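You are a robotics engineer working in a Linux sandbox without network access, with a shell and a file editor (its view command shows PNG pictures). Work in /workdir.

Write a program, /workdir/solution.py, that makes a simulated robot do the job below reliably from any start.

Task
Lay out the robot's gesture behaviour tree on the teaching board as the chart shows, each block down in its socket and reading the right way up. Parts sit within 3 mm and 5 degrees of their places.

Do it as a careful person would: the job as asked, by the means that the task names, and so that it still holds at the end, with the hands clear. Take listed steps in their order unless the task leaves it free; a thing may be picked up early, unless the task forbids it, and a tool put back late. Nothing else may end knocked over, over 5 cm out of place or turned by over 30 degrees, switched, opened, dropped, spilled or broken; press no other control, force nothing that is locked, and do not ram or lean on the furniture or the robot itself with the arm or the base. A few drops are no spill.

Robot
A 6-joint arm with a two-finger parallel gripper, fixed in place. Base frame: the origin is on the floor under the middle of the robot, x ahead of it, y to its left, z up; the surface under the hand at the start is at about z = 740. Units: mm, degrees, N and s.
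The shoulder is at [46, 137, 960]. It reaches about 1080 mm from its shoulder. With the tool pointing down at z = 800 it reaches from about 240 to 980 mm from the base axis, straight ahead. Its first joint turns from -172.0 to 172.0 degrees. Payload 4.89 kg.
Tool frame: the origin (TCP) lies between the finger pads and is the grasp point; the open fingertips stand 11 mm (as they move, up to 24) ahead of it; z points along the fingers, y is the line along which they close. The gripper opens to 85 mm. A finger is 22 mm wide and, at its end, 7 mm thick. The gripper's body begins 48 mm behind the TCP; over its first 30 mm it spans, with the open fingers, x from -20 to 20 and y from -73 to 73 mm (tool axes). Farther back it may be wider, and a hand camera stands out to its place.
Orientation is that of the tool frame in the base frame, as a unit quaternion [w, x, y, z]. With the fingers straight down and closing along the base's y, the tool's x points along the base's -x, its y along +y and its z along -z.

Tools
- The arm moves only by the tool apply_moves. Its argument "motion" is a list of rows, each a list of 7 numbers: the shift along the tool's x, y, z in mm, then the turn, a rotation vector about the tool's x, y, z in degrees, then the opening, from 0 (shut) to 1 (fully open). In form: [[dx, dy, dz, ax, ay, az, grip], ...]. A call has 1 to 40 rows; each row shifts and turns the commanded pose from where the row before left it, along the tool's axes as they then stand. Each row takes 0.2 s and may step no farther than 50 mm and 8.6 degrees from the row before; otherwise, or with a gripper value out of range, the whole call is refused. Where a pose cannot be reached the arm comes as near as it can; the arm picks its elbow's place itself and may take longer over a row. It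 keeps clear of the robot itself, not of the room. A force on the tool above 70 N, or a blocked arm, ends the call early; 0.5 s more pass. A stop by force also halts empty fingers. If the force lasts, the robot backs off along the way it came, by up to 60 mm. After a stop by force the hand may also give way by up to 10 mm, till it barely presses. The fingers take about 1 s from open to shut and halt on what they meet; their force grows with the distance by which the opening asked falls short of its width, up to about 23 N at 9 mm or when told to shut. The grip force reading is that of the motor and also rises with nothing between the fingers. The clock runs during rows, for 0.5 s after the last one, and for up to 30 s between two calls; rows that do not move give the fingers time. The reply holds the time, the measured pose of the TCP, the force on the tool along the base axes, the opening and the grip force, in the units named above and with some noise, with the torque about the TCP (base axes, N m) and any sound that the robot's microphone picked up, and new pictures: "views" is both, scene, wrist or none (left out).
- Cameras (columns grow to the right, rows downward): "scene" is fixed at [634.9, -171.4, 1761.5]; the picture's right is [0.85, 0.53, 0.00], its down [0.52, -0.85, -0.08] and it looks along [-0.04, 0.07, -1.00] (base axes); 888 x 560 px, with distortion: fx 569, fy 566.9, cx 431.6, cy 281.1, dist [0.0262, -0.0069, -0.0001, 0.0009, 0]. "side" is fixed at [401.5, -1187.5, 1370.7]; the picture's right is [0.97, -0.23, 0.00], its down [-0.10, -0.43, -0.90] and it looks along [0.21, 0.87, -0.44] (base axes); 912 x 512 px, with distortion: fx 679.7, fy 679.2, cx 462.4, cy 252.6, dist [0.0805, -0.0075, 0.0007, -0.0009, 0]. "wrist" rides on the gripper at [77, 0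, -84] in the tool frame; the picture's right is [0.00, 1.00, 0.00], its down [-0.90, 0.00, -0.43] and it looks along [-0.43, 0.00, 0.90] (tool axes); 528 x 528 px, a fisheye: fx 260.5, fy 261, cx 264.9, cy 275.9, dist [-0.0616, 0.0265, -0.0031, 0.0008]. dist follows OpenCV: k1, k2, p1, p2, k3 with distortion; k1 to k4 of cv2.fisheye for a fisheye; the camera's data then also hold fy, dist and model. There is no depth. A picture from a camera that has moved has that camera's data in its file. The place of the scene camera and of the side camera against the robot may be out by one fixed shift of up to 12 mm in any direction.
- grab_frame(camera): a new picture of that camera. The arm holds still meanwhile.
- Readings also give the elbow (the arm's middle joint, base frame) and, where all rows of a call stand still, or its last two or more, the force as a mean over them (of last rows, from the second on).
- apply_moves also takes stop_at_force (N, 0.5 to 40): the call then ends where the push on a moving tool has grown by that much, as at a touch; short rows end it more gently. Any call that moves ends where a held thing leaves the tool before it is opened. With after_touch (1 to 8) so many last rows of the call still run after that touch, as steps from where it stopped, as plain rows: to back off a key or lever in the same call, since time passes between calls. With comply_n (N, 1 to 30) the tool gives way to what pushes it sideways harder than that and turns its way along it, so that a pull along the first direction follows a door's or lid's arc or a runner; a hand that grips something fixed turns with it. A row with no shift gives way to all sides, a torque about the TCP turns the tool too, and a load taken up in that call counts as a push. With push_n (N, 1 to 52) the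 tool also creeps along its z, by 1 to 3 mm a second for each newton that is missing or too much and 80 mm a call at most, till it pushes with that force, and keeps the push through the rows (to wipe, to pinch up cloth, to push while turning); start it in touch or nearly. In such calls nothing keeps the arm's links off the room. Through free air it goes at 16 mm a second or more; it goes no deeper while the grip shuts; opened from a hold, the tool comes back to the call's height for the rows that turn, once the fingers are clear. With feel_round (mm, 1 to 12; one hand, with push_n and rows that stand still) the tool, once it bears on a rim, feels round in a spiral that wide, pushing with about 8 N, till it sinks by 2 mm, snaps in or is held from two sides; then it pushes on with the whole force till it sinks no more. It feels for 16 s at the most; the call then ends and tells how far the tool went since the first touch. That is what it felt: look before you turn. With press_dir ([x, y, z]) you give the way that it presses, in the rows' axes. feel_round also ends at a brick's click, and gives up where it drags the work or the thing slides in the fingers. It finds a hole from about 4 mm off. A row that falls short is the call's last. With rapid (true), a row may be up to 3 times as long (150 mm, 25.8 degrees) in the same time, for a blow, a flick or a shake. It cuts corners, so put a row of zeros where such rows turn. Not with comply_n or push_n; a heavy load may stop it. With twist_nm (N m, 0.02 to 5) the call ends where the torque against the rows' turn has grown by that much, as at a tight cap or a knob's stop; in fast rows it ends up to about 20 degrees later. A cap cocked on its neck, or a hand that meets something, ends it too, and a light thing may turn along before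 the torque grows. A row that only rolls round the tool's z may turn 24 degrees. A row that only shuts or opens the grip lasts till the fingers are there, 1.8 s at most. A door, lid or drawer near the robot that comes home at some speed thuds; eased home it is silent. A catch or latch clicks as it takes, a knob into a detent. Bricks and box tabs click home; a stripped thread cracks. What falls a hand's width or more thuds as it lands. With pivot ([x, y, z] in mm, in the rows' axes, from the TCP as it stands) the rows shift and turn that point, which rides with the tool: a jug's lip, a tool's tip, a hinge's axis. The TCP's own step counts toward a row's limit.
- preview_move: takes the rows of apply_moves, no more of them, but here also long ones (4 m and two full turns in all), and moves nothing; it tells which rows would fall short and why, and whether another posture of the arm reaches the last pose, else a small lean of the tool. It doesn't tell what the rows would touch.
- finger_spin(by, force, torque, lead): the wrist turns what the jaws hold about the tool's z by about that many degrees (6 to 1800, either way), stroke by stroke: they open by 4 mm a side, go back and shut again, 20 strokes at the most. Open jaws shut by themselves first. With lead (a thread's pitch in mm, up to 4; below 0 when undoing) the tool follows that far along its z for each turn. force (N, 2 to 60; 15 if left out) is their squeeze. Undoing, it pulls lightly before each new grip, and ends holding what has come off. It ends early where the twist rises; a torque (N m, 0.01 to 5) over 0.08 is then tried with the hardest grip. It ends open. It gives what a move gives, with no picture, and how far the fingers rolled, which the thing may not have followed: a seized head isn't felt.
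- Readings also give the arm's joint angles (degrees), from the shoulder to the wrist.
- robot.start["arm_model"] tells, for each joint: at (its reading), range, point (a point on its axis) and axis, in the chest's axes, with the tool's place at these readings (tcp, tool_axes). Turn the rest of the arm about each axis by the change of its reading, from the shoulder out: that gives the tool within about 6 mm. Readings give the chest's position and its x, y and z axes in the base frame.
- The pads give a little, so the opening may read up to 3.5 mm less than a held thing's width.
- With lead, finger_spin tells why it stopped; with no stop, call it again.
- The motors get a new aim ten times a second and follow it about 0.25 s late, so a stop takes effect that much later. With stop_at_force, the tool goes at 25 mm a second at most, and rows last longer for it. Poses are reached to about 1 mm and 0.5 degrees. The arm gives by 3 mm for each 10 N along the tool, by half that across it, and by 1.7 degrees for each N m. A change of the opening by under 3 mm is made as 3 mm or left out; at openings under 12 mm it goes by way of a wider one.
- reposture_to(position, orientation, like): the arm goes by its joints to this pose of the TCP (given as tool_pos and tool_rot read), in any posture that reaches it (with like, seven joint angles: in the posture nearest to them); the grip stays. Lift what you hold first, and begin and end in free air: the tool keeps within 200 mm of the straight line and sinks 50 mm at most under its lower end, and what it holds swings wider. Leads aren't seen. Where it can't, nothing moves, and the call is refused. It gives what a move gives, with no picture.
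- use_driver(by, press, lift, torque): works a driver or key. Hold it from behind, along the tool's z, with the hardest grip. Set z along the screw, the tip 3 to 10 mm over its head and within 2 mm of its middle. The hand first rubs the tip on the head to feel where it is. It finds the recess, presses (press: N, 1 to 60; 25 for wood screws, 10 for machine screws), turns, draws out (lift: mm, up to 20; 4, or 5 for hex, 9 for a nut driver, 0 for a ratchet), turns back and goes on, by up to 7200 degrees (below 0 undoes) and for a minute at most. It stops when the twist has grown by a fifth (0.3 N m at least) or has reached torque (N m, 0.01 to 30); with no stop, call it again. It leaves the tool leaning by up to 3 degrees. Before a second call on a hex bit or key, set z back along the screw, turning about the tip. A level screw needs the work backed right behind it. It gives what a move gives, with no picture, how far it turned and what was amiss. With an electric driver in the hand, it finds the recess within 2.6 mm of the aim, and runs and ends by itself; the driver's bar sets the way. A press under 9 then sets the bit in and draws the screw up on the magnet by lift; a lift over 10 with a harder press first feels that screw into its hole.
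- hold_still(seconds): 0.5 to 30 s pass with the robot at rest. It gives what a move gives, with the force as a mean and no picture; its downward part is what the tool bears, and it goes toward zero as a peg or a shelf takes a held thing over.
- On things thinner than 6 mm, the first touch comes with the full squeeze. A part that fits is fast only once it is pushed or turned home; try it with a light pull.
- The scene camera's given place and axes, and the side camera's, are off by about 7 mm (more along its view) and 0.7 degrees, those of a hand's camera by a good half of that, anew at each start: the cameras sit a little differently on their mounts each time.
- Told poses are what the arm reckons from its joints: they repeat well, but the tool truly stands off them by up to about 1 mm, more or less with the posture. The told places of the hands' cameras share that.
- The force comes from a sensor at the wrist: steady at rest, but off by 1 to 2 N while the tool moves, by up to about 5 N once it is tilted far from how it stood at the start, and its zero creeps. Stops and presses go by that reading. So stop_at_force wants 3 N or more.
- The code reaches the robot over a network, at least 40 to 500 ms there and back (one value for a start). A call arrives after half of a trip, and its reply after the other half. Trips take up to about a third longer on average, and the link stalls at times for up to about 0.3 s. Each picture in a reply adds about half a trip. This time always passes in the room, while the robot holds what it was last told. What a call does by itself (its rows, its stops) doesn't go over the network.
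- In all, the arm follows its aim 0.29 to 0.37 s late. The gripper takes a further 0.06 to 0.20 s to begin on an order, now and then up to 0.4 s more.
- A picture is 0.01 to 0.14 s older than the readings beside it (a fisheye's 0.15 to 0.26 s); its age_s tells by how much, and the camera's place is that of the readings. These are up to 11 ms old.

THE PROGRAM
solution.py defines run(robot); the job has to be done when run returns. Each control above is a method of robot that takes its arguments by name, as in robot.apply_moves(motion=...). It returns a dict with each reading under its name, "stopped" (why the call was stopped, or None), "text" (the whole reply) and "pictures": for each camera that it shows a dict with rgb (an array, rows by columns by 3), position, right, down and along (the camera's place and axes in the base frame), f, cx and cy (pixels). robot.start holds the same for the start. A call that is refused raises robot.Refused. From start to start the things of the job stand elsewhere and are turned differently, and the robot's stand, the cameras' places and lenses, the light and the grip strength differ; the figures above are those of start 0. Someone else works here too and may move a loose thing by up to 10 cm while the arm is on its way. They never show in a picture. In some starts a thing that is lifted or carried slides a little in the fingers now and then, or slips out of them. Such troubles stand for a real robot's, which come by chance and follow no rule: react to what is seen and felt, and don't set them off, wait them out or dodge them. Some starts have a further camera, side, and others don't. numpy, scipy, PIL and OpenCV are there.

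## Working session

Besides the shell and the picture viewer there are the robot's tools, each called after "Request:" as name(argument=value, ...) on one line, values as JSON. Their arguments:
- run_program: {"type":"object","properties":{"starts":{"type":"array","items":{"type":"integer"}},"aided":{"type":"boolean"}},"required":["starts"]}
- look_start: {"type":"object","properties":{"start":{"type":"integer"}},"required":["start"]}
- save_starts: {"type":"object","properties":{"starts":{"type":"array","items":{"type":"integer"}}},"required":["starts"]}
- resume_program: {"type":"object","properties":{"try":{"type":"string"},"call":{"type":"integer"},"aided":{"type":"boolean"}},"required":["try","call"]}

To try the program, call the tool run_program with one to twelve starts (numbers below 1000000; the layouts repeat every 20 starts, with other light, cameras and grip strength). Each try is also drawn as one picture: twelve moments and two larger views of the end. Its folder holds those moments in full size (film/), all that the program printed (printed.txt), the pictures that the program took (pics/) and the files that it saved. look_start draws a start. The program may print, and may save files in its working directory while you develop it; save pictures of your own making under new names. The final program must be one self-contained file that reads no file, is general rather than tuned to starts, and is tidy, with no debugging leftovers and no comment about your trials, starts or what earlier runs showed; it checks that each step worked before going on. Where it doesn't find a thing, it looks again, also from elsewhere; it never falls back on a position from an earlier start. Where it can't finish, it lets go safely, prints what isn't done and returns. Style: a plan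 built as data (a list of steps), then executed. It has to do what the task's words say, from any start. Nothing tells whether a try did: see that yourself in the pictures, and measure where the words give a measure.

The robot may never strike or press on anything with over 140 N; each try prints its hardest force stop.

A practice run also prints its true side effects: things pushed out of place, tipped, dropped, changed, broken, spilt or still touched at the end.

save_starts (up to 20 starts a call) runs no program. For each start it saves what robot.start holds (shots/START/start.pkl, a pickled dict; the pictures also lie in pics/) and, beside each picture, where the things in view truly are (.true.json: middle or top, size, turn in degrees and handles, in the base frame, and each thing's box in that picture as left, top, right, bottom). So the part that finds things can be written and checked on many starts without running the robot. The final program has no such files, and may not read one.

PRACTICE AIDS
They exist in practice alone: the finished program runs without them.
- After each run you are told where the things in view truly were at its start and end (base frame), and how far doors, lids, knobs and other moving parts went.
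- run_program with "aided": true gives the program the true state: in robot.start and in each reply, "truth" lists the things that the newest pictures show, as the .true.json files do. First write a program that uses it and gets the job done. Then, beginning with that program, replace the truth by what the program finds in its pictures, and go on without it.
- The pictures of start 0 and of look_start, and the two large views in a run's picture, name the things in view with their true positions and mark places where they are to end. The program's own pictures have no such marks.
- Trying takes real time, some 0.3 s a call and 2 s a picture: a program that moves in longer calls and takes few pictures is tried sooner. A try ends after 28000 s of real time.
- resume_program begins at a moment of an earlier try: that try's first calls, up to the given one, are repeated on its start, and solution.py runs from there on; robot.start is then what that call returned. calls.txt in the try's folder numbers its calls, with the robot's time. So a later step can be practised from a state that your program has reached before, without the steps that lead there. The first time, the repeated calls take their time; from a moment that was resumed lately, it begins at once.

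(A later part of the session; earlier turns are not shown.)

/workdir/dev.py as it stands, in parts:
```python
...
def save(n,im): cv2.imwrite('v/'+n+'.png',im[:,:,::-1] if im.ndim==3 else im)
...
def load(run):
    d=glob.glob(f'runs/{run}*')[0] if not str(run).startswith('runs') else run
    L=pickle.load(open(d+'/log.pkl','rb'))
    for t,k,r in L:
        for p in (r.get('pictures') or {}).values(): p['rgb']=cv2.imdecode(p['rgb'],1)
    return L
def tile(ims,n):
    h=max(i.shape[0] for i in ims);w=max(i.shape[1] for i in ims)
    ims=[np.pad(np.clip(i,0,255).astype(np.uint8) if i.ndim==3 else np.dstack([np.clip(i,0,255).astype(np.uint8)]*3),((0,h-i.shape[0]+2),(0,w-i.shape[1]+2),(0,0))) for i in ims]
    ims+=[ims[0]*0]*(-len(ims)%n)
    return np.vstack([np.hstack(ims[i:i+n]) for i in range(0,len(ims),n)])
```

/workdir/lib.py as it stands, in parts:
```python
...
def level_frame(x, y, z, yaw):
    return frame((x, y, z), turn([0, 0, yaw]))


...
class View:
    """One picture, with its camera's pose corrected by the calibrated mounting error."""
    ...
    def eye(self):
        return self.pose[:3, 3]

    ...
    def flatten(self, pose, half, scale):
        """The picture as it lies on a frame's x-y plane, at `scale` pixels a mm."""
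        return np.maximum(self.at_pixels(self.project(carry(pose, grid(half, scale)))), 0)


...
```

```bash
cd /workdir && ls && ls src runs && cat src/10_head.py src/20_geom.py
```

```text
cal.pkl
dev.py
lib.py
pics
runs
shots
solution.py
src
start0
t1.py
t2.py
t3.py
t4.py
t5.py
t6.py
t7.py
t8.py
t9.py
v
x0.npy
runs:
002_start0
003_start1
004_start14
004_start17
004_start2
004_start3
004_start4
004_start6
004_start8
004_start9

src:
10_head.py
20_geom.py
30_board.py
40_chart.py
45_label.py
60_arm.py
rec.py
x1.py
"""Lay out the gesture behaviour tree on the teaching board as the chart shows.

The hand camera does the measuring. The board's sockets calibrate it, the chart tells
which label belongs in which socket, and each block is measured on the table, again in
the fingers, and once more in its socket. Units: mm, degrees, N.

Frames are 4 x 4 matrices. A board, chart or block frame has x in the reading direction,
y toward the top of the print and z out of the printed face.
"""
import itertools
import math
from dataclasses import dataclass

import cv2
import numpy as np
from scipy.optimize import least_squares
from scipy.spatial.transform import Rotation

# The teaching kit. The board's frame lies at its middle, level with the sockets' rims.
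SOCKETS = np.array([(-40, 90), (-140, 45), (-70, 45), (20, 45), (-80, 0), (90, 0),
                    (-145, -45), (-80, -45), (-15, -45), (55, -45), (120, -45),
                    (80, -90), (145, -90)], float)
SOCKET_HALF = np.array([21.0, 13.0])
RIM_WIDTH = 2.1
RIM_HEIGHT = 5.0
BOARD_HALF = np.array([180.0, 113.0])
BOARD_HEIGHT = 19.0
TRAY_FLOOR = 4.0
BLOCK_HALF = np.array([20.0, 12.0, 9.0])
LABEL_HALF = np.array([18.0, 10.5])

# The chart shows the sockets' layout enlarged, with a card like a label at each socket.
CHART_ZOOM = np.array([1.127, 1.142, 1.0])
CARD_HALF = np.array([28.4, 17.3, 0.0])
CARD_ZOOM = 1.475
CHART_LEAN = 60.0
SHEET = ((-210.0, -134.0), (210.0, 166.0))

# The robot.
TABLE_Z = 740.0
FULL_OPENING = 85.0
CAMERA_IN_TOOL = np.array([77.0, 0.0, -84.0])
TOOL_DOWN = np.diag([-1.0, 1.0, -1.0])


class Trouble(Exception):
    """A step did not work; the message says what was seen or felt."""


# ---------------------------------------------------------------- geometry

def turn(vector):
    return Rotation.from_rotvec(vector, degrees=True).as_matrix()


def frame(position=(0, 0, 0), rotation=np.eye(3)):
    matrix = np.eye(4)
    matrix[:3, :3], matrix[:3, 3] = rotation, position
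    return matrix


def level_frame(x, y, z, yaw):
    return frame((x, y, z), turn([0, 0, yaw]))


def nudge(step):
    """The frame of a shift (first three numbers) and a rotation vector (last three)."""
    return frame(step[:3], turn(step[3:]))


def inverse(pose):
    return np.linalg.inv(pose)


def carry(pose, points):
    return np.asarray(points, float) @ pose[:3, :3].T + pose[:3, 3]


def yaw_of(pose):
    return math.degrees(math.atan2(pose[1, 0], pose[0, 0]))


def tilt_of(pose):
    return math.degrees(math.acos(np.clip(pose[2, 2], -1, 1)))


def wrapped(angle):
    return (angle + 180) % 360 - 180


def unit(vectors):
    return vectors / (np.linalg.norm(vectors, axis=-1, keepdims=True) + 1e-9)


def grid(half, scale):
    """Points on a frame's x-y plane, laid out like the pixels of an upright picture."""
    columns, rows = (2 * int(round(h * scale)) + 1 for h in half[:2])
    x, y = np.meshgrid(np.arange(columns) - columns // 2, rows // 2 - np.arange(rows))
    return np.dstack([x / scale, y / scale, np.zeros(x.shape)])


def box_between(pose, low, high):
    """A box, as (frame of its middle, half sizes), from two corners in a frame."""
    low, high = np.array(low, float), np.array(high, float)
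    return pose @ frame((low + high) / 2), np.abs(high - low) / 2


def hidden_by(boxes, eye, points):
    """Which points have one of the boxes between them and the eye."""
    hidden = np.zeros(points.shape[:-1], bool)
    for pose, half in boxes:
        to_box = inverse(pose)
        start = carry(to_box, eye)
        ray = carry(to_box, points) - start + 1e-9
        a, b = (-half - start) / ray, (half - start) / ray
        enter, leave = np.minimum(a, b).max(-1), np.maximum(a, b).min(-1)
        hidden |= (enter < leave) & (enter < 1) & (leave > 0)
    return hidden


# ---------------------------------------------------------------- pictures

def tool_pose(reading):
    w, x, y, z = reading["tool_rot"]
    return frame(reading["tool_pos"], Rotation.from_quat([x, y, z, w]).as_matrix())


class View:
    """One picture, with its camera's pose corrected by the calibrated mounting error."""

    def __init__(self, reading, camera="wrist", mount=np.zeros(6)):
        self.lens = reading["pictures"][camera]
        self.rgb = np.asarray(self.lens["rgb"], np.float32)
        axes = np.array([self.lens[k] for k in ("right", "down", "along")], float).T
        self.told = frame(self.lens["position"], Rotation.from_matrix(axes).as_matrix())
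        self.pose = self.told @ nudge(mount)
        self.tool = tool_pose(reading)
        self.hand = []
        if camera == "wrist":
            gap = reading["width"] / 2 - 1
            self.hand = [box_between(self.tool, (-14, side * gap, -60), (14, side * (gap + 22), 25))
                         for side in (-1, 1)]
            self.hand += [box_between(self.tool, (-22, side * (gap + 4), -60), (22, side * 90, -8))
                          for side in (-1, 1)]
            self.hand.append(box_between(self.tool, (-70, -90, -160), (24, 90, -44)))

    @property
    def eye(self):
        return self.pose[:3, 3]

    def project(self, points, pose=None):
        pose = self.pose if pose is None else pose
        x, y, z = np.moveaxis((points - pose[:3, 3]) @ pose[:3, :3], -1, 0)
        k = self.lens["dist"]
        if self.lens["model"] == "fisheye":
            radius = np.hypot(x, y) + 1e-9
            angle = np.arctan2(radius, z)
            gain = angle * np.polyval([k[3], k[2], k[1], k[0], 1], angle ** 2) / radius
            u, v = x * gain, y * gain
        else:
            a, b = x / np.maximum(z, 1), y / np.maximum(z, 1)
            r2 = np.minimum(a * a + b * b, 2)
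            gain = np.polyval([k[4], k[1], k[0], 1], r2)
            u = a * gain + 2 * k[2] * a * b + k[3] * (r2 + 2 * a * a)
            v = b * gain + 2 * k[3] * a * b + k[2] * (r2 + 2 * b * b)
        return np.stack([self.lens["f"] * u + self.lens["cx"],
                         self.lens["fy"] * v + self.lens["cy"]], -1)

    def sees(self, points, boxes=()):
        """Which points are in the picture and hidden neither by the hand nor by the boxes."""
        pixels = self.project(points)
        size = np.array(self.rgb.shape[1::-1])
        inside = ((pixels > 3) & (pixels < size - 4)).all(-1)
        if self.lens["model"] == "fisheye":
            centre = [self.lens["cx"], self.lens["cy"]]
            inside &= np.linalg.norm(pixels - centre, axis=-1) < 0.48 * size.min()
        return inside & ~hidden_by([*self.hand, *boxes], self.eye, points)

    def at_pixels(self, pixels, image=None):
        pixels = pixels.astype(np.float32)
        return cv2.remap(self.rgb if image is None else image, pixels[..., 0], pixels[..., 1],
                         cv2.INTER_CUBIC, borderMode=cv2.BORDER_REPLICATE)

    def flatten(self, pose, half, scale):
        """The picture as it lies on a frame's x-y plane, at `scale` pixels a mm."""
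        return np.maximum(self.at_pixels(self.project(carry(pose, grid(half, scale)))), 0)


def grey(rgb):
    return rgb.mean(-1)


def blur(image, sigma):
    return cv2.GaussianBlur(image, (0, 0), sigma)


@dataclass
class Edges:
    """Edge points of a model (in its own frame) and where one view shows them."""
    view: View
    points: np.ndarray
    pixels: np.ndarray
    normals: np.ndarray
    sought: int

    def misfit(self, pose, camera=None):
        shown = self.view.project(carry(pose, self.points), camera)
        return ((shown - self.pixels) * self.normals).sum(-1)


def find_edges(view, pose, points, along, outward, reach, strength):
    """Search across model edges, `reach` pixels each way, for the strongest step.

    `strength` rates the colours just inside and just outside; under 1 is no edge.
    """
    if not len(points):
        return Edges(view, points, np.zeros((0, 2)), np.zeros((0, 2)), 0)
    pixels = view.project(carry(pose, points))
    tangents = view.project(carry(pose, points + along)) - pixels
    normals = unit(tangents[:, ::-1] * [1, -1])
    outside = view.project(carry(pose, points + outward)) - pixels
    normals *= np.sign((normals * outside).sum(-1, keepdims=True))
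    offsets = np.arange(-reach - 0.75, reach + 0.76, 0.25)
    lines = pixels[:, None] + offsets[:, None] * normals[:, None]
    profile = np.mean([view.at_pixels(lines + t * tangents[:, None]) for t in range(-2, 3)], 0)
    rating = strength(profile[:, :-4], profile[:, 4:])
    best = rating[:, 1:-1].argmax(1) + 1
    before, peak, after = (rating[np.arange(len(best)), best + i] for i in (-1, 0, 1))
    found = (peak > 1) & (peak >= before) & (peak >= after)
    shift = offsets[best + 2] + 0.125 * (before - after) / (before - 2 * peak + after - 1e-6)
    pixels = pixels + shift[:, None] * normals
    return Edges(view, points[found], pixels[found], normals[found], len(points))


def solve(misfit, count, scale=0.5):
    return least_squares(misfit, np.zeros(count), loss="cauchy", f_scale=scale, max_nfev=25).x


def share_fitting(edges, pose):
    """The share of the sought edge points that lie within a pixel of the model."""
    close = sum((np.abs(e.misfit(pose)) < 1).sum() for e in edges)
    return close / max(1, sum(e.sought for e in edges))
```

```bash
cd /workdir && cat src/30_board.py src/40_chart.py
```

```text
# ---------------------------------------------------------------- the board

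def rim_model():
    """Points on the top edges of all rims, with the directions along and out of the rim."""
    rows = []
    for socket, axis, side, outer in itertools.product(SOCKETS, (0, 1), (-1, 1), (0, 1)):
        across, along = np.eye(3)[axis] * side, np.eye(3)[1 - axis]
        middle = np.append(socket, 0) + across * (SOCKET_HALF[axis] + outer * RIM_WIDTH)
        for offset in (-7, 0, 7) if axis == 0 else (-14, -5, 5, 14):
            rows.append((middle + along * offset, along, across * (2 * outer - 1)))
    return np.array(rows).transpose(1, 0, 2)


def rim_edges(view, board, reach, boxes=()):
    """The rims' far edges: there a light top stands against the dark board."""
    points, along, outward = rim_model()
    far = ((points - carry(inverse(board), view.eye)) * outward).sum(-1) > 0
    for side in (-1.5, 3):
        far &= view.sees(carry(board, points + side * outward), boxes)
    return find_edges(view, board, points[far], along[far], outward[far], reach,
                      lambda inside, outside: grey(inside - outside) / 4)


def spot_board(view, table_z):
    """Search the table for the pattern of rims. Returns (likeness, frame)."""
    plane, half = frame((600, 0, table_z + BOARD_HEIGHT)), (450, 750)
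    shade = np.log(grey(view.flatten(plane, half, 1)) + 15)
    ridges = np.clip(cv2.morphologyEx(shade, cv2.MORPH_TOPHAT, np.ones((9, 9))), 0, 0.4)
    ridges = blur(ridges, 2.5)[::3, ::3]
    ridges *= view.sees(carry(plane, grid(half, 1)[::3, ::3]))
    ridges += np.random.default_rng(0).normal(0, 0.01, ridges.shape).astype(np.float32)
    corners = (SOCKET_HALF + RIM_WIDTH / 2) * np.array([(-1, -1), (1, -1), (1, 1), (-1, 1)])
    best = (-1.0, None)
    for yaw in np.arange(-180, 180, 1.5):
        outlines = (SOCKETS[:, None] + corners) @ turn([0, 0, yaw])[:2, :2].T * [1, -1]
        margin = 3 * np.ceil(np.abs(outlines).max((0, 1)) / 3 + 2).astype(int)
        pattern = np.zeros(2 * margin[::-1] + 1, np.float32)
        cv2.polylines(pattern, list(np.round(outlines + margin).astype(np.int32)), True, 1, 2)
        match = cv2.matchTemplate(ridges, blur(pattern, 2.5)[::3, ::3], cv2.TM_CCOEFF_NORMED)
        _, likeness, _, corner = cv2.minMaxLoc(match)
        if likeness > best[0]:
            x, y = (3 * np.array(corner) + margin - half) * [1, -1]
            best = (likeness, plane @ level_frame(x, y, 0, yaw))
    return best


def fit_board(view, board, reaches, boxes=(), trust=0.05):
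    """Refine the board's frame in one view. Returns (frame, share of edges that fit, count)."""
    first = board
    for reach in reaches:
        edges = rim_edges(view, board, reach, boxes)
        step = solve(lambda s: np.append(edges.misfit(first @ level_frame(*s)), trust * s), 4,
                     scale=max(0.5, reach / 4))
        board = first @ level_frame(*step)
    return board, share_fitting([edges], board), edges.sought


def calibrate(views, board):
    """Fit the hand camera's mounting error and the board's frame to several views together."""
    starts = [fit_board(view, board, (6, 4, 3))[0] for view in views]
    for reach in (2, 3, 2):
        edges = [rim_edges(view, start, reach) for view, start in zip(views, starts)]

        def misfit(step):
            pose, mount = board @ level_frame(*step[6:]), nudge(step[:6])
            return np.concatenate([e.misfit(pose, e.view.told @ mount) for e in edges])

        step = solve(misfit, 10, scale=reach / 4)
        starts = [board @ level_frame(*step[6:])] * len(views)
        for view in views:
            view.pose = view.told @ nudge(step[:6])
    return step[:6], starts[0], share_fitting(edges, starts[0])


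# ---------------------------------------------------------------- the chart

def spot_chart(view, board):
    """Search behind the board for the pattern of cards. Returns (likeness, frame)."""
    scale, half = 0.25, np.array([380, 220])
    cards = CHART_ZOOM[:2] * SOCKETS
    spots = grid((200, 124), scale)[:, :, None, :2]
    on_card = (np.abs(spots - cards) < CARD_HALF[:2]).all(-1).any(-1)
    pattern = blur(1 - on_card.astype(np.float32), 0.7)
    paleness = blur(np.log(view.rgb.min(-1) + 20), 2)
    best = (-1.0, None)
    for yaw, distance in itertools.product(np.arange(-30, 31, 3.0), range(160, 381, 10)):
        plane = board @ frame((0, distance, 96), turn([0, 0, yaw]) @ turn([CHART_LEAN, 0, 0]))
        flat = view.at_pixels(view.project(carry(plane, grid(half, scale))), paleness)
        match = cv2.matchTemplate(flat, pattern, cv2.TM_CCOEFF_NORMED)
        _, likeness, _, corner = cv2.minMaxLoc(match)
        if likeness > best[0]:
            x, y = (corner - (np.array(match.shape[::-1]) - 1) / 2) * [1, -1] / scale
            best = (likeness, plane @ frame((x, y, 0)))
    return best


def card_edges(view, chart, reach):
    rows = []
    for socket, axis, side in itertools.product(SOCKETS, (0, 1), (-1, 1)):
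        across, along = np.eye(3)[axis] * side, np.eye(3)[1 - axis]
        middle = CHART_ZOOM * np.append(socket, 0) + CARD_HALF * across
        for offset in (-10, -3, 3, 10) if axis == 0 else (-22, -15, 15, 22):
            rows.append((middle + along * offset, along, across))
    points, along, outward = np.array(rows).transpose(1, 0, 2)
    seen = view.sees(carry(chart, points + 4 * outward))
    return find_edges(view, chart, points[seen], along[seen], outward[seen], reach,
                      lambda inside, outside: (outside - inside).max(-1) / 8)


def fit_chart(views, chart, reaches):
    """Refine the chart's frame. Returns (frame, share of edges that fit)."""
    for reach in reaches:
        edges = [card_edges(view, chart, reach) for view in views]
        step = solve(lambda s: np.concatenate([0.01 * s] + [e.misfit(chart @ nudge(s)) for e in edges]),
                     6, scale=max(0.5, reach / 4))
        chart = chart @ nudge(step)
    return chart, share_fitting(edges, chart)
```

```bash
cd /workdir && cat src/45_label.py src/60_arm.py src/rec.py src/x1.py dev.py t9.py
```

```text
# ---------------------------------------------------------------- labels

TOP_FACE = frame((0, 0, BLOCK_HALF[2]))
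FINE = 2.0

# How far a block's frame may be off along and about its own axes.
LEVEL = (5, 5, 0.01, 0.01, 0.01, 10)
LEVEL_ANY_HEIGHT = (5, 5, 5, 0.01, 0.01, 10)
ANY_WAY = (5, 5, 5, 10, 10, 10)


def print_of(rgb, scale, softness=0.4):
    """The pattern of ink in a flattened picture, freed of shadow, glare and colour."""
    shade = np.sqrt(grey(rgb))
    detail = blur(shade, softness * scale) - blur(shade, 2.2 * softness * scale)
    return detail / np.sqrt(blur(detail ** 2, 3 * scale) + 0.2 * np.mean(detail ** 2) + 1e-5)


def tint_of(rgb):
    """Colour without brightness: the logarithms of the channels, less their mean."""
    logs = np.log(rgb + 8)
    return logs - logs.mean(-1, keepdims=True)


class Label:
    """An upright picture of a label, from the chart or from a block, and the tint of white."""

    def __init__(self, rgb, white):
        self.rgb, self.white = rgb, white
        self.print = print_of(rgb, FINE, 0.7)
        self.tint = np.median(tint_of(rgb), (0, 1)) - white

    @classmethod
    def on_block(cls, view, block, white):
        return cls(view.flatten(block @ TOP_FACE, LABEL_HALF, FINE), white)

    def colour_gap(self, tint):
        """How far tints lie from this one, allowing for glare, which makes a colour paler."""
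        depth = np.clip(tint @ self.tint / (self.tint @ self.tint + 1e-6), 0.4, 1.2)
        return np.linalg.norm(tint - depth[..., None] * self.tint, axis=-1)

    def likeness(self, other):
        """Near 1 for the same print and colour, the same way up."""
        prints = [p[2:-2, 2:-2].ravel() for p in (self.print, other.print)]
        return float(np.corrcoef(prints)[0, 1] - max(0, self.colour_gap(other.tint) - 0.2))

    def likeness_at(self, view, block):
        return self.likeness(Label.on_block(view, block, self.white))


def read_cards(views, chart):
    """The label that the chart shows for each socket; None where no view shows the card."""
    cards = []
    for socket in SOCKETS:
        card = chart @ frame(CHART_ZOOM * np.append(socket, 0)) @ np.diag([CARD_ZOOM, CARD_ZOOM, 1, 1])
        clear = [v for v in views if v.sees(carry(card, grid(BLOCK_HALF, 0.5))).all()]
        if not clear:
            cards.append(None)
            continue
        nearness = [np.linalg.norm(v.eye - card[:3, 3]) ** -6 for v in clear]
        rgb = np.average([v.flatten(card, LABEL_HALF, FINE) for v in clear], 0, nearness)
        paper = clear[0].flatten(card @ frame((0, BLOCK_HALF[1] + 3, 0)), (BLOCK_HALF[0], 1), 1)
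        cards.append(Label(rgb.astype(np.float32), np.median(tint_of(paper), (0, 1))))
    return cards


def align_label(views, block, label, slack, softnesses=(1.4, 0.8, 0.4, 0.4)):
    """Move a block's frame till its label lies on the print that the views show.

    `slack` is how far the frame is likely to be off; clear evidence takes it farther.
    """
    spots = grid(LABEL_HALF, FINE)
    weight = (np.clip(LABEL_HALF - np.abs(spots[..., :2]), 0, 1.5) / 1.5).prod(-1).ravel()
    motions = [np.broadcast_to(axis, spots.shape) for axis in np.eye(3)]
    motions += [np.cross(np.radians(axis), spots) for axis in np.eye(3)]
    first, step = block @ TOP_FACE, np.zeros(6)
    for softness in softnesses:
        wanted = print_of(label.rgb, FINE, softness)
        down, right = np.gradient(wanted, 1 / FINE)
        slopes = []
        for view in views:
            ray = spots - carry(inverse(first @ nudge(step)), view.eye)
            flows = [motion - ray * motion[..., 2:] / ray[..., 2:] for motion in motions]
            slopes.append(np.array([(right * f[..., 0] - down * f[..., 1]).ravel() for f in flows]))
        for _ in range(4):
            stiffness = 1 / (np.square(slack) + step ** 2 / 4)
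            normal, pull = np.diag(stiffness), -stiffness * step
            for view, slope in zip(views, slopes):
                shown = print_of(view.flatten(first @ nudge(step), LABEL_HALF, FINE), FINE, softness)
                normal = normal + (slope * weight) @ slope.T
                pull = pull - slope @ (weight * (shown - wanted).ravel())
            step = step + np.clip(np.linalg.solve(normal, pull), -4, 4)
    return first @ nudge(step) @ inverse(TOP_FACE)


@dataclass(eq=False)
class Block:
    """A block that has been seen. Its label is None if it is not on the chart."""
    label: Label
    pose: np.ndarray
    likeness: float = 0.0


def spot_blocks(view, labels, plane, reach):
    """Find the upturned labels within `reach` of the middle of a level plane."""
    spots = carry(plane, grid((reach, reach), 1))
    shade = np.sqrt(grey(view.flatten(plane, (reach, reach), 1)))
    detail = blur(shade, 0.9) - blur(shade, 2.2)
    detail = detail / np.sqrt(blur(detail ** 2, 3) + 0.04 ** 2)
    prints = [np.pad(print_of(label.rgb, FINE, 1.0)[1::2, ::2], ((10, 10), (2, 2))) for label in labels]
    scores = np.zeros((len(labels), *detail.shape), np.float32)
    yaws = np.zeros(scores.shape)
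    for yaw in range(0, 360, 9):
        spin = cv2.getRotationMatrix2D((20, 20), yaw, 1)
        patterns = [cv2.warpAffine(p, spin, (41, 41)) for p in prints]
        energy = np.sqrt(cv2.filter2D(detail ** 2, -1, np.float32(patterns[0] != 0)) + 20)
        for pattern, best, best_yaw in zip(patterns, scores, yaws):
            score = cv2.filter2D(detail, -1, pattern / np.linalg.norm(pattern)) / energy
            best_yaw[score > best] = yaw
            np.maximum(best, score, out=best)
    tints = tint_of(np.float32(cv2.medianBlur(np.uint8(np.minimum(
        view.flatten(plane, (reach, reach), 1), 255)), 17)))
    for label, score in zip(labels, scores):
        score -= np.maximum(0, label.colour_gap(tints - label.white) - 0.2)
    scores *= view.sees(spots)
    blocks = []
    for _ in range(30):
        _, peak, _, (column, row) = cv2.minMaxLoc(scores.max(0))
        if peak < 0.42:
            break
        near = np.linalg.norm(spots - spots[row, column], axis=-1)
        guesses = []
        for kind in np.argsort(-scores[:, near < 4].max(1))[:2]:
            at = np.argmax(scores[kind][near < 4])
            pose = level_frame(*spots[near < 4][at], yaw_of(plane) + yaws[kind][near < 4][at])
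            pose = align_label([view], pose @ inverse(TOP_FACE), labels[kind], LEVEL, (1.4, 0.8))
            guesses.append(Block(labels[kind], pose, labels[kind].likeness_at(view, pose)))
        blocks.append(max(guesses, key=lambda block: block.likeness))
        scores[:, near < (20 if blocks[-1].likeness > 0.6 else 8)] = 0
    return blocks


# ---------------------------------------------------------------- the arm

def tool_at(position, yaw=0.0, pitch=0.0, roll=0.0):
    """The hand pointing down. At yaw 0 its camera looks ahead; pitch swings the fingers ahead."""
    return frame(position, turn([0, 0, yaw]) @ turn([0, -pitch, 0]) @ turn([roll, 0, 0]) @ TOOL_DOWN)


def raised(pose, height):
    return frame((0, 0, height)) @ pose


def at_height(pose, z):
    return raised(pose, z - pose[2, 3])


class Arm:
    """Moves in the base frame, reckoned from the measured pose of the hand."""

    def __init__(self, robot):
        self.robot = robot
        self.reading = robot.start
        self.opening = FULL_OPENING
        self.mount = np.zeros(6)

    @property
    def pose(self):
        return tool_pose(self.reading)

    def rows_through(self, poses, stride):
        rows, here = [], self.pose
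        grip = self.opening / FULL_OPENING
        for pose in poses:
            shift = pose[:3, 3] - here[:3, 3]
            twist = Rotation.from_matrix(here[:3, :3].T @ pose[:3, :3]).as_rotvec(degrees=True)
            count = max(1, math.ceil(max(np.linalg.norm(shift) / stride, np.linalg.norm(twist) / 8)))
            for i in range(count):
                axes = here[:3, :3] @ turn(twist * i / count)
                rows.append([*map(float, shift @ axes / count), *map(float, twist / count), grip])
            here = pose
        return rows

    def move(self, *poses, stride=45.0, rest=1, views="none", **options):
        """Go through the poses. Returns why the arm was stopped, or None."""
        rows = self.rows_through(poses, stride) + [[0] * 6 + [self.opening / FULL_OPENING]] * rest
        while rows:
            now, rows = rows[:40], rows[40:]
            self.reading = self.robot.apply_moves(motion=now, views="none" if rows else views, **options)
            if self.reading["stopped"]:
                return self.reading["stopped"]
        return None

    def look(self, *poses, stride=45.0):
        """Go through the poses, come to rest and take a picture with the hand camera."""
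        self.move(*poses, stride=stride, rest=2, views="wrist")
        return View(self.reading, mount=self.mount)

    def set_opening(self, opening):
        self.opening = opening
        self.move(rest=2)


import pickle
class Rec:
    def __init__(s,robot):
        s.r=robot; s.start=robot.start; s.Refused=robot.Refused; s.log=[('start',{},s.pack(robot.start))]; s.tag=''
    def pack(s,r):
        r=dict(r)
        if r.get('pictures'):
            r['pictures']={k:{**v,'rgb':cv2.imencode('.png',np.asarray(v['rgb']))[1]} for k,v in r['pictures'].items()}
        return r
    def __getattr__(s,n):
        f=getattr(s.r,n)
        def g(**kw):
            r=f(**kw); s.log.append((s.tag,kw,s.pack(r))); return r
        return g
    def dump(s): pickle.dump(s.log,open('log.pkl','wb'))
LOG=[]
NAMES=['sequence','run condition','lights','selector','sequence','sequence','nose-up condition','clockwise','anticlockwise','side condition','repeat','clockwise','forward']
def top_edges(view,block,reach):
    rows=[]
    for axis,side in itertools.product((0,1),(-1,1)):
        across,along=np.eye(3)[axis]*side,np.eye(3)[1-axis]
        for o in ((-8,-4,0,4,8) if axis==0 else range(-16,17,4)):
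            rows.append((across*BLOCK_HALF+[0,0,9]+along*o,along,across))
    p,a,o=np.array(rows).transpose(1,0,2)
    return find_edges(view,block,p,a,o,reach,lambda i,o:np.linalg.norm(i-o,axis=-1)/5)
def fit_top(view,block):
    for reach in (4,3,2):
        e=top_edges(view,block,reach)
        s=solve(lambda s:e.misfit(block@level_frame(s[0],s[1],0,s[2])),3,reach/4); block=block@level_frame(s[0],s[1],0,s[2])
    return block,share_fitting([e],block)
def things(r):
    T=r.get('truth') or []
    return T['things'] if isinstance(T,dict) else T
def run(robot):
    robot=Rec(robot)
    try: job(robot)
    finally: robot.dump(); open('txt.txt','w').write('\n'.join(map(str,LOG)))
def job(robot):
    arm=Arm(robot)
    l,board=max((spot_board(View(robot.start,c),TABLE_Z) for c in ('wrist','scene')),key=lambda t:t[0])
    def over(u,v,h,yaw=0,pitch=0,roll=0): return tool_at(carry(board,(u,v,h)),yaw_of(board)+90+yaw,pitch,roll)
    robot.tag='cal'
    V=[arm.look(over(0,30,170))]
    l,board=spot_board(V[0],TABLE_Z)
    board,sh,n=fit_board(V[0],board,(4,3,2))
    for p in [(-60,0,100,70),(-70,60,60),(70,30,60),(60,0,100,-70),(0,30,130,0,25)]:
        V.append(arm.look(over(*p)))
    arm.mount,board,sh=calibrate(V,board)
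    print('cal',arm.mount.round(2),board[:3,3].round(2),round(yaw_of(board),2),round(sh,2))
    robot.tag='chart'
    for p in [(0,90,200,0,54),(-70,130,200,0,54),(70,130,200,0,54)]: arm.look(over(*p))
    robot.tag='tray'
    arm.move(over(0,30,120))
    for u in (-300,300): arm.look(over(u,60,110))
    table=board[2,3]-19
    used=[]
    for i,(name,sock) in enumerate(zip(NAMES,SOCKETS)):
        robot.tag=f'{i} truth'
        arm.opening=56
        arm.move(over(0,30,130),views='both')
        c=[t for t in things(arm.reading) if t['name']==name+' block' and (abs(carry(inverse(board),t['centre']))[:2]>BOARD_HALF).any()]
        if not c: print(i,'missing'); continue
        t=c[0]; block=level_frame(*t['centre'][:2],table+13,t['yaw'])
        grasp=lambda b: tool_at(b[:3,3]+[0,0,19],yaw_of(b)+90)
        robot.tag=f'{i} top'
        lk=raised(grasp(block),45)@frame((-68,0,0))
        v=arm.look(at_height(lk,table+130),lk)
        b2,sh=fit_top(v,block)
        txt='%d %s fit %.2f d %s'%(i,name[:5],sh,(b2[:2,3]-block[:2,3]).round(1))
        block=b2 if sh>.8 else block
        robot.tag=f'{i} pre'
        arm.look(raised(grasp(block),22))
        robot.tag=f'{i} down'
        st=arm.move(grasp(block),stop_at_force=6)
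        arm.opening=0; robot.tag=f'{i} grip'
        arm.move(rest=1)
        v=arm.look()
        held=inverse(arm.pose)@block; held[1,3]=0
        txt+=' w %.1f %s'%(arm.reading['width'],st)
        goal=board@frame((*sock,4)); 
        robot.tag=f'{i} lift'
        arm.look(at_height(arm.pose,table+72),stride=20)
        robot.tag=f'{i} hover'
        place=tool_at(goal[:3,3],yaw_of(goal)+90)@frame(-held[:3,3])
        v=arm.look(at_height(place,table+72),stride=35)
        b3,sh,n=fit_board(v,board,(2,2),[(arm.pose@held,BLOCK_HALF+2)]+[(board@frame((*s,4)),BLOCK_HALF) for s in used],trust=.5)
        txt+=' brd %s %.2f %d'%((b3[:3,3]-board[:3,3]).round(1),sh,n)
        if arm.reading['width']<30:
            print(txt,'LOST'); robot.tag=f'{i} lost'; arm.opening=85; arm.move(raised(arm.pose,80),views='both'); continue
        robot.tag=f'{i} near'
        arm.move(raised(place,10),stride=15)
        txt+=' e %s'%(arm.pose[:3,3]-raised(place,10)[:3,3]).round(1)
        robot.tag=f'{i} in'
        st=arm.move(raised(place,-3),stop_at_force=5,stride=4)
        txt+=' in %s F %s %s'%((arm.pose[:3,3]-place[:3,3]).round(1),arm.reading['contact_force'],str(st)[:20])
        robot.tag=f'{i} open'
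        arm.set_opening(52)
        robot.tag=f'{i} after'
        arm.look(raised(place,45),raised(place,45)@frame((-68,0,0)))
        used.append(sock)
        t=[t for t in things(arm.reading) if t['name']==name+' block']
        t=min(t,key=lambda t:np.linalg.norm(t['centre']-goal[:3,3])) if t else None
        LOG.append((txt,t and ((t['centre']-goal[:3,3]).round(1),t['tilt'])))
        if not t or np.linalg.norm(t['centre']-goal[:3,3])>2.5: print(txt, t and ((t['centre']-goal[:3,3]).round(1),t['tilt']))
    robot.tag='end'
    arm.look(over(0,30,130))
import numpy as np, cv2, pickle
from scipy.spatial.transform import Rotation as Rot
def axes(pic): return np.array([pic['right'],pic['down'],pic['along']],float)
def project(pic,P):
    q=(np.asarray(P,float)-pic['position'])@axes(pic).T
    r=np.hypot(q[...,0],q[...,1])+1e-9
    k=pic['dist']
    if pic['model']=='fisheye':
        t=np.arctan2(r,q[...,2]);t2=t*t
        d=t*(1+t2*(k[0]+t2*(k[1]+t2*(k[2]+t2*k[3]))))/r
        x,y=q[...,0]*d,q[...,1]*d
    else:
        a,b=q[...,0]/q[...,2],q[...,1]/q[...,2];r2=a*a+b*b
        g=1+r2*(k[0]+r2*(k[1]+r2*k[4]))
        x=a*g+2*k[2]*a*b+k[3]*(r2+2*a*a);y=b*g+k[2]*(r2+2*b*b)+2*k[3]*a*b
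    return np.stack([pic['f']*x+pic['cx'],pic['fy']*y+pic['cy']],-1)
def rect(pic,c,yaw,z,w,h,s):
    # u: right (yaw dir), v: up
    u=(np.arange(int(w*s))-(w*s-1)/2)/s; v=-(np.arange(int(h*s))-(h*s-1)/2)/s
    U,V=np.meshgrid(u,v);a=np.radians(yaw)
    P=np.stack([c[0]+U*np.cos(a)-V*np.sin(a),c[1]+U*np.sin(a)+V*np.cos(a),U*0+z],-1)
    m=project(pic,P).astype(np.float32)
    return cv2.remap(pic['rgb'],m[...,0],m[...,1],cv2.INTER_CUBIC)
def gam(im,g=0.6): return (255*(im/255.)**g).astype(np.uint8)
def save(n,im): cv2.imwrite('v/'+n+'.png',im[:,:,::-1] if im.ndim==3 else im)
import glob
np.set_printoptions(suppress=True,precision=2,linewidth=200)
def load(run):
    d=glob.glob(f'runs/{run}*')[0] if not str(run).startswith('runs') else run
    L=pickle.load(open(d+'/log.pkl','rb'))
    for t,k,r in L:
        for p in (r.get('pictures') or {}).values(): p['rgb']=cv2.imdecode(p['rgb'],1)
    return L
def tile(ims,n):
    h=max(i.shape[0] for i in ims);w=max(i.shape[1] for i in ims)
    ims=[np.pad(np.clip(i,0,255).astype(np.uint8) if i.ndim==3 else np.dstack([np.clip(i,0,255).astype(np.uint8)]*3),((0,h-i.shape[0]+2),(0,w-i.shape[1]+2),(0,0))) for i in ims]
    ims+=[ims[0]*0]*(-len(ims)%n)
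    return np.vstack([np.hstack(ims[i:i+n]) for i in range(0,len(ims),n)])
from lib import *
import lib,time,pickle,sys
from dev import load,tile,save,gam
R=pickle.load(open('cal.pkl','rb'))
for run,(mount,board,ch) in R.items():
    L=load(run); D={t:r for t,k,r in L if r.get('pictures')}
    C=[View(r,mount=mount) for t,k,r in L if t=='chart' and r.get('pictures')]
    ch=fit_chart(C,ch,(3,2))[0]
    K=read_cards(C,ch)
    if None in K: print(run,'hidden',[i for i,k in enumerate(K) if k is None]); continue
    M=np.array([[a.likeness(b) for b in K] for a in K]); same=np.array([[a==b for b in NAMES] for a in NAMES])
    print(run,'cards same %.2f diff %.2f'%(M[same].min(),M[~same].max()),end=' ')
    idx=[NAMES.index(n) for n in dict.fromkeys(NAMES)]
    labs=[K[i] for i in idx]
    good=[];bad=[]
    T=things(L[0][2])
    for r in [r for t,k,r in L if t=='tray' and r.get('pictures')]+[D['end']]:
        v=View(r,mount=mount); t0=time.time()
        B=spot_blocks(v,labs,frame((*v.eye[:2]+[20,0],board[2,3]+(13 if r is D['end'] else 3))),170); dt=time.time()-t0
        n=0
        for b in B:
            name=NAMES[K.index(b.label)]
            t=min(things(r),key=lambda t:np.linalg.norm(t['centre']-b.pose[:3,3])); d=np.linalg.norm(t['centre']-b.pose[:3,3])
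            if d<4 and t['name']==name+' block' and abs(wrapped(t['yaw']-yaw_of(b.pose)))<5: good.append(b.likeness); n+=1
            else: bad.append((round(b.likeness,2),name[:5],t['name'][:5],round(d)))
        print(n,end=' ')
    print('%.1fs'%dt,np.sort(good)[:4],sorted(bad)[::-1][:3],len(bad))
```

View /workdir/start0/pics/000_scene.png

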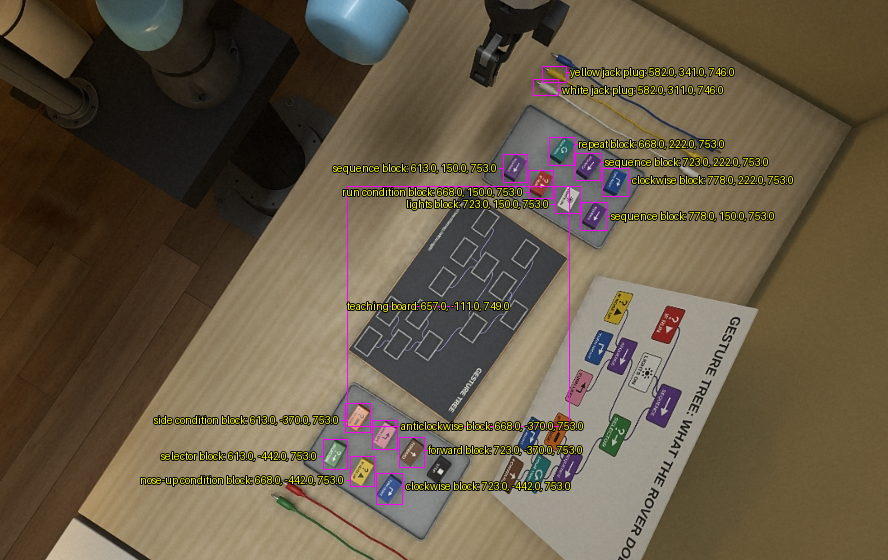

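```bash
cd /workdir && ls v | head -50; nproc; cat src/[12346][05]*.py src/rec.py src/x1.py > lib.py; cat > t10.py <<'E'
from lib import *
import pickle
from dev import load,tile,save,gam
R=pickle.load(open('cal.pkl','rb'))
ims=[]
for run,(mount,board,ch) in list(R.items())[:9]:
    L=load(run)
    r=[r for t,k,r in L if t=='tray' and r.get('pictures')][1]
    v=View(r,mount=mount)
    ims.append(v.flatten(level_frame(*v.eye[:2]+[20,0],board[2,3]+3,-90),(150,170),1.3))
save('trays',tile(ims,3))
E
python t10.py
```

```text
a.png
b.png
m0.png
m1.png
m2.png
m3.png
m34.png
m4.png
w.png
2
```

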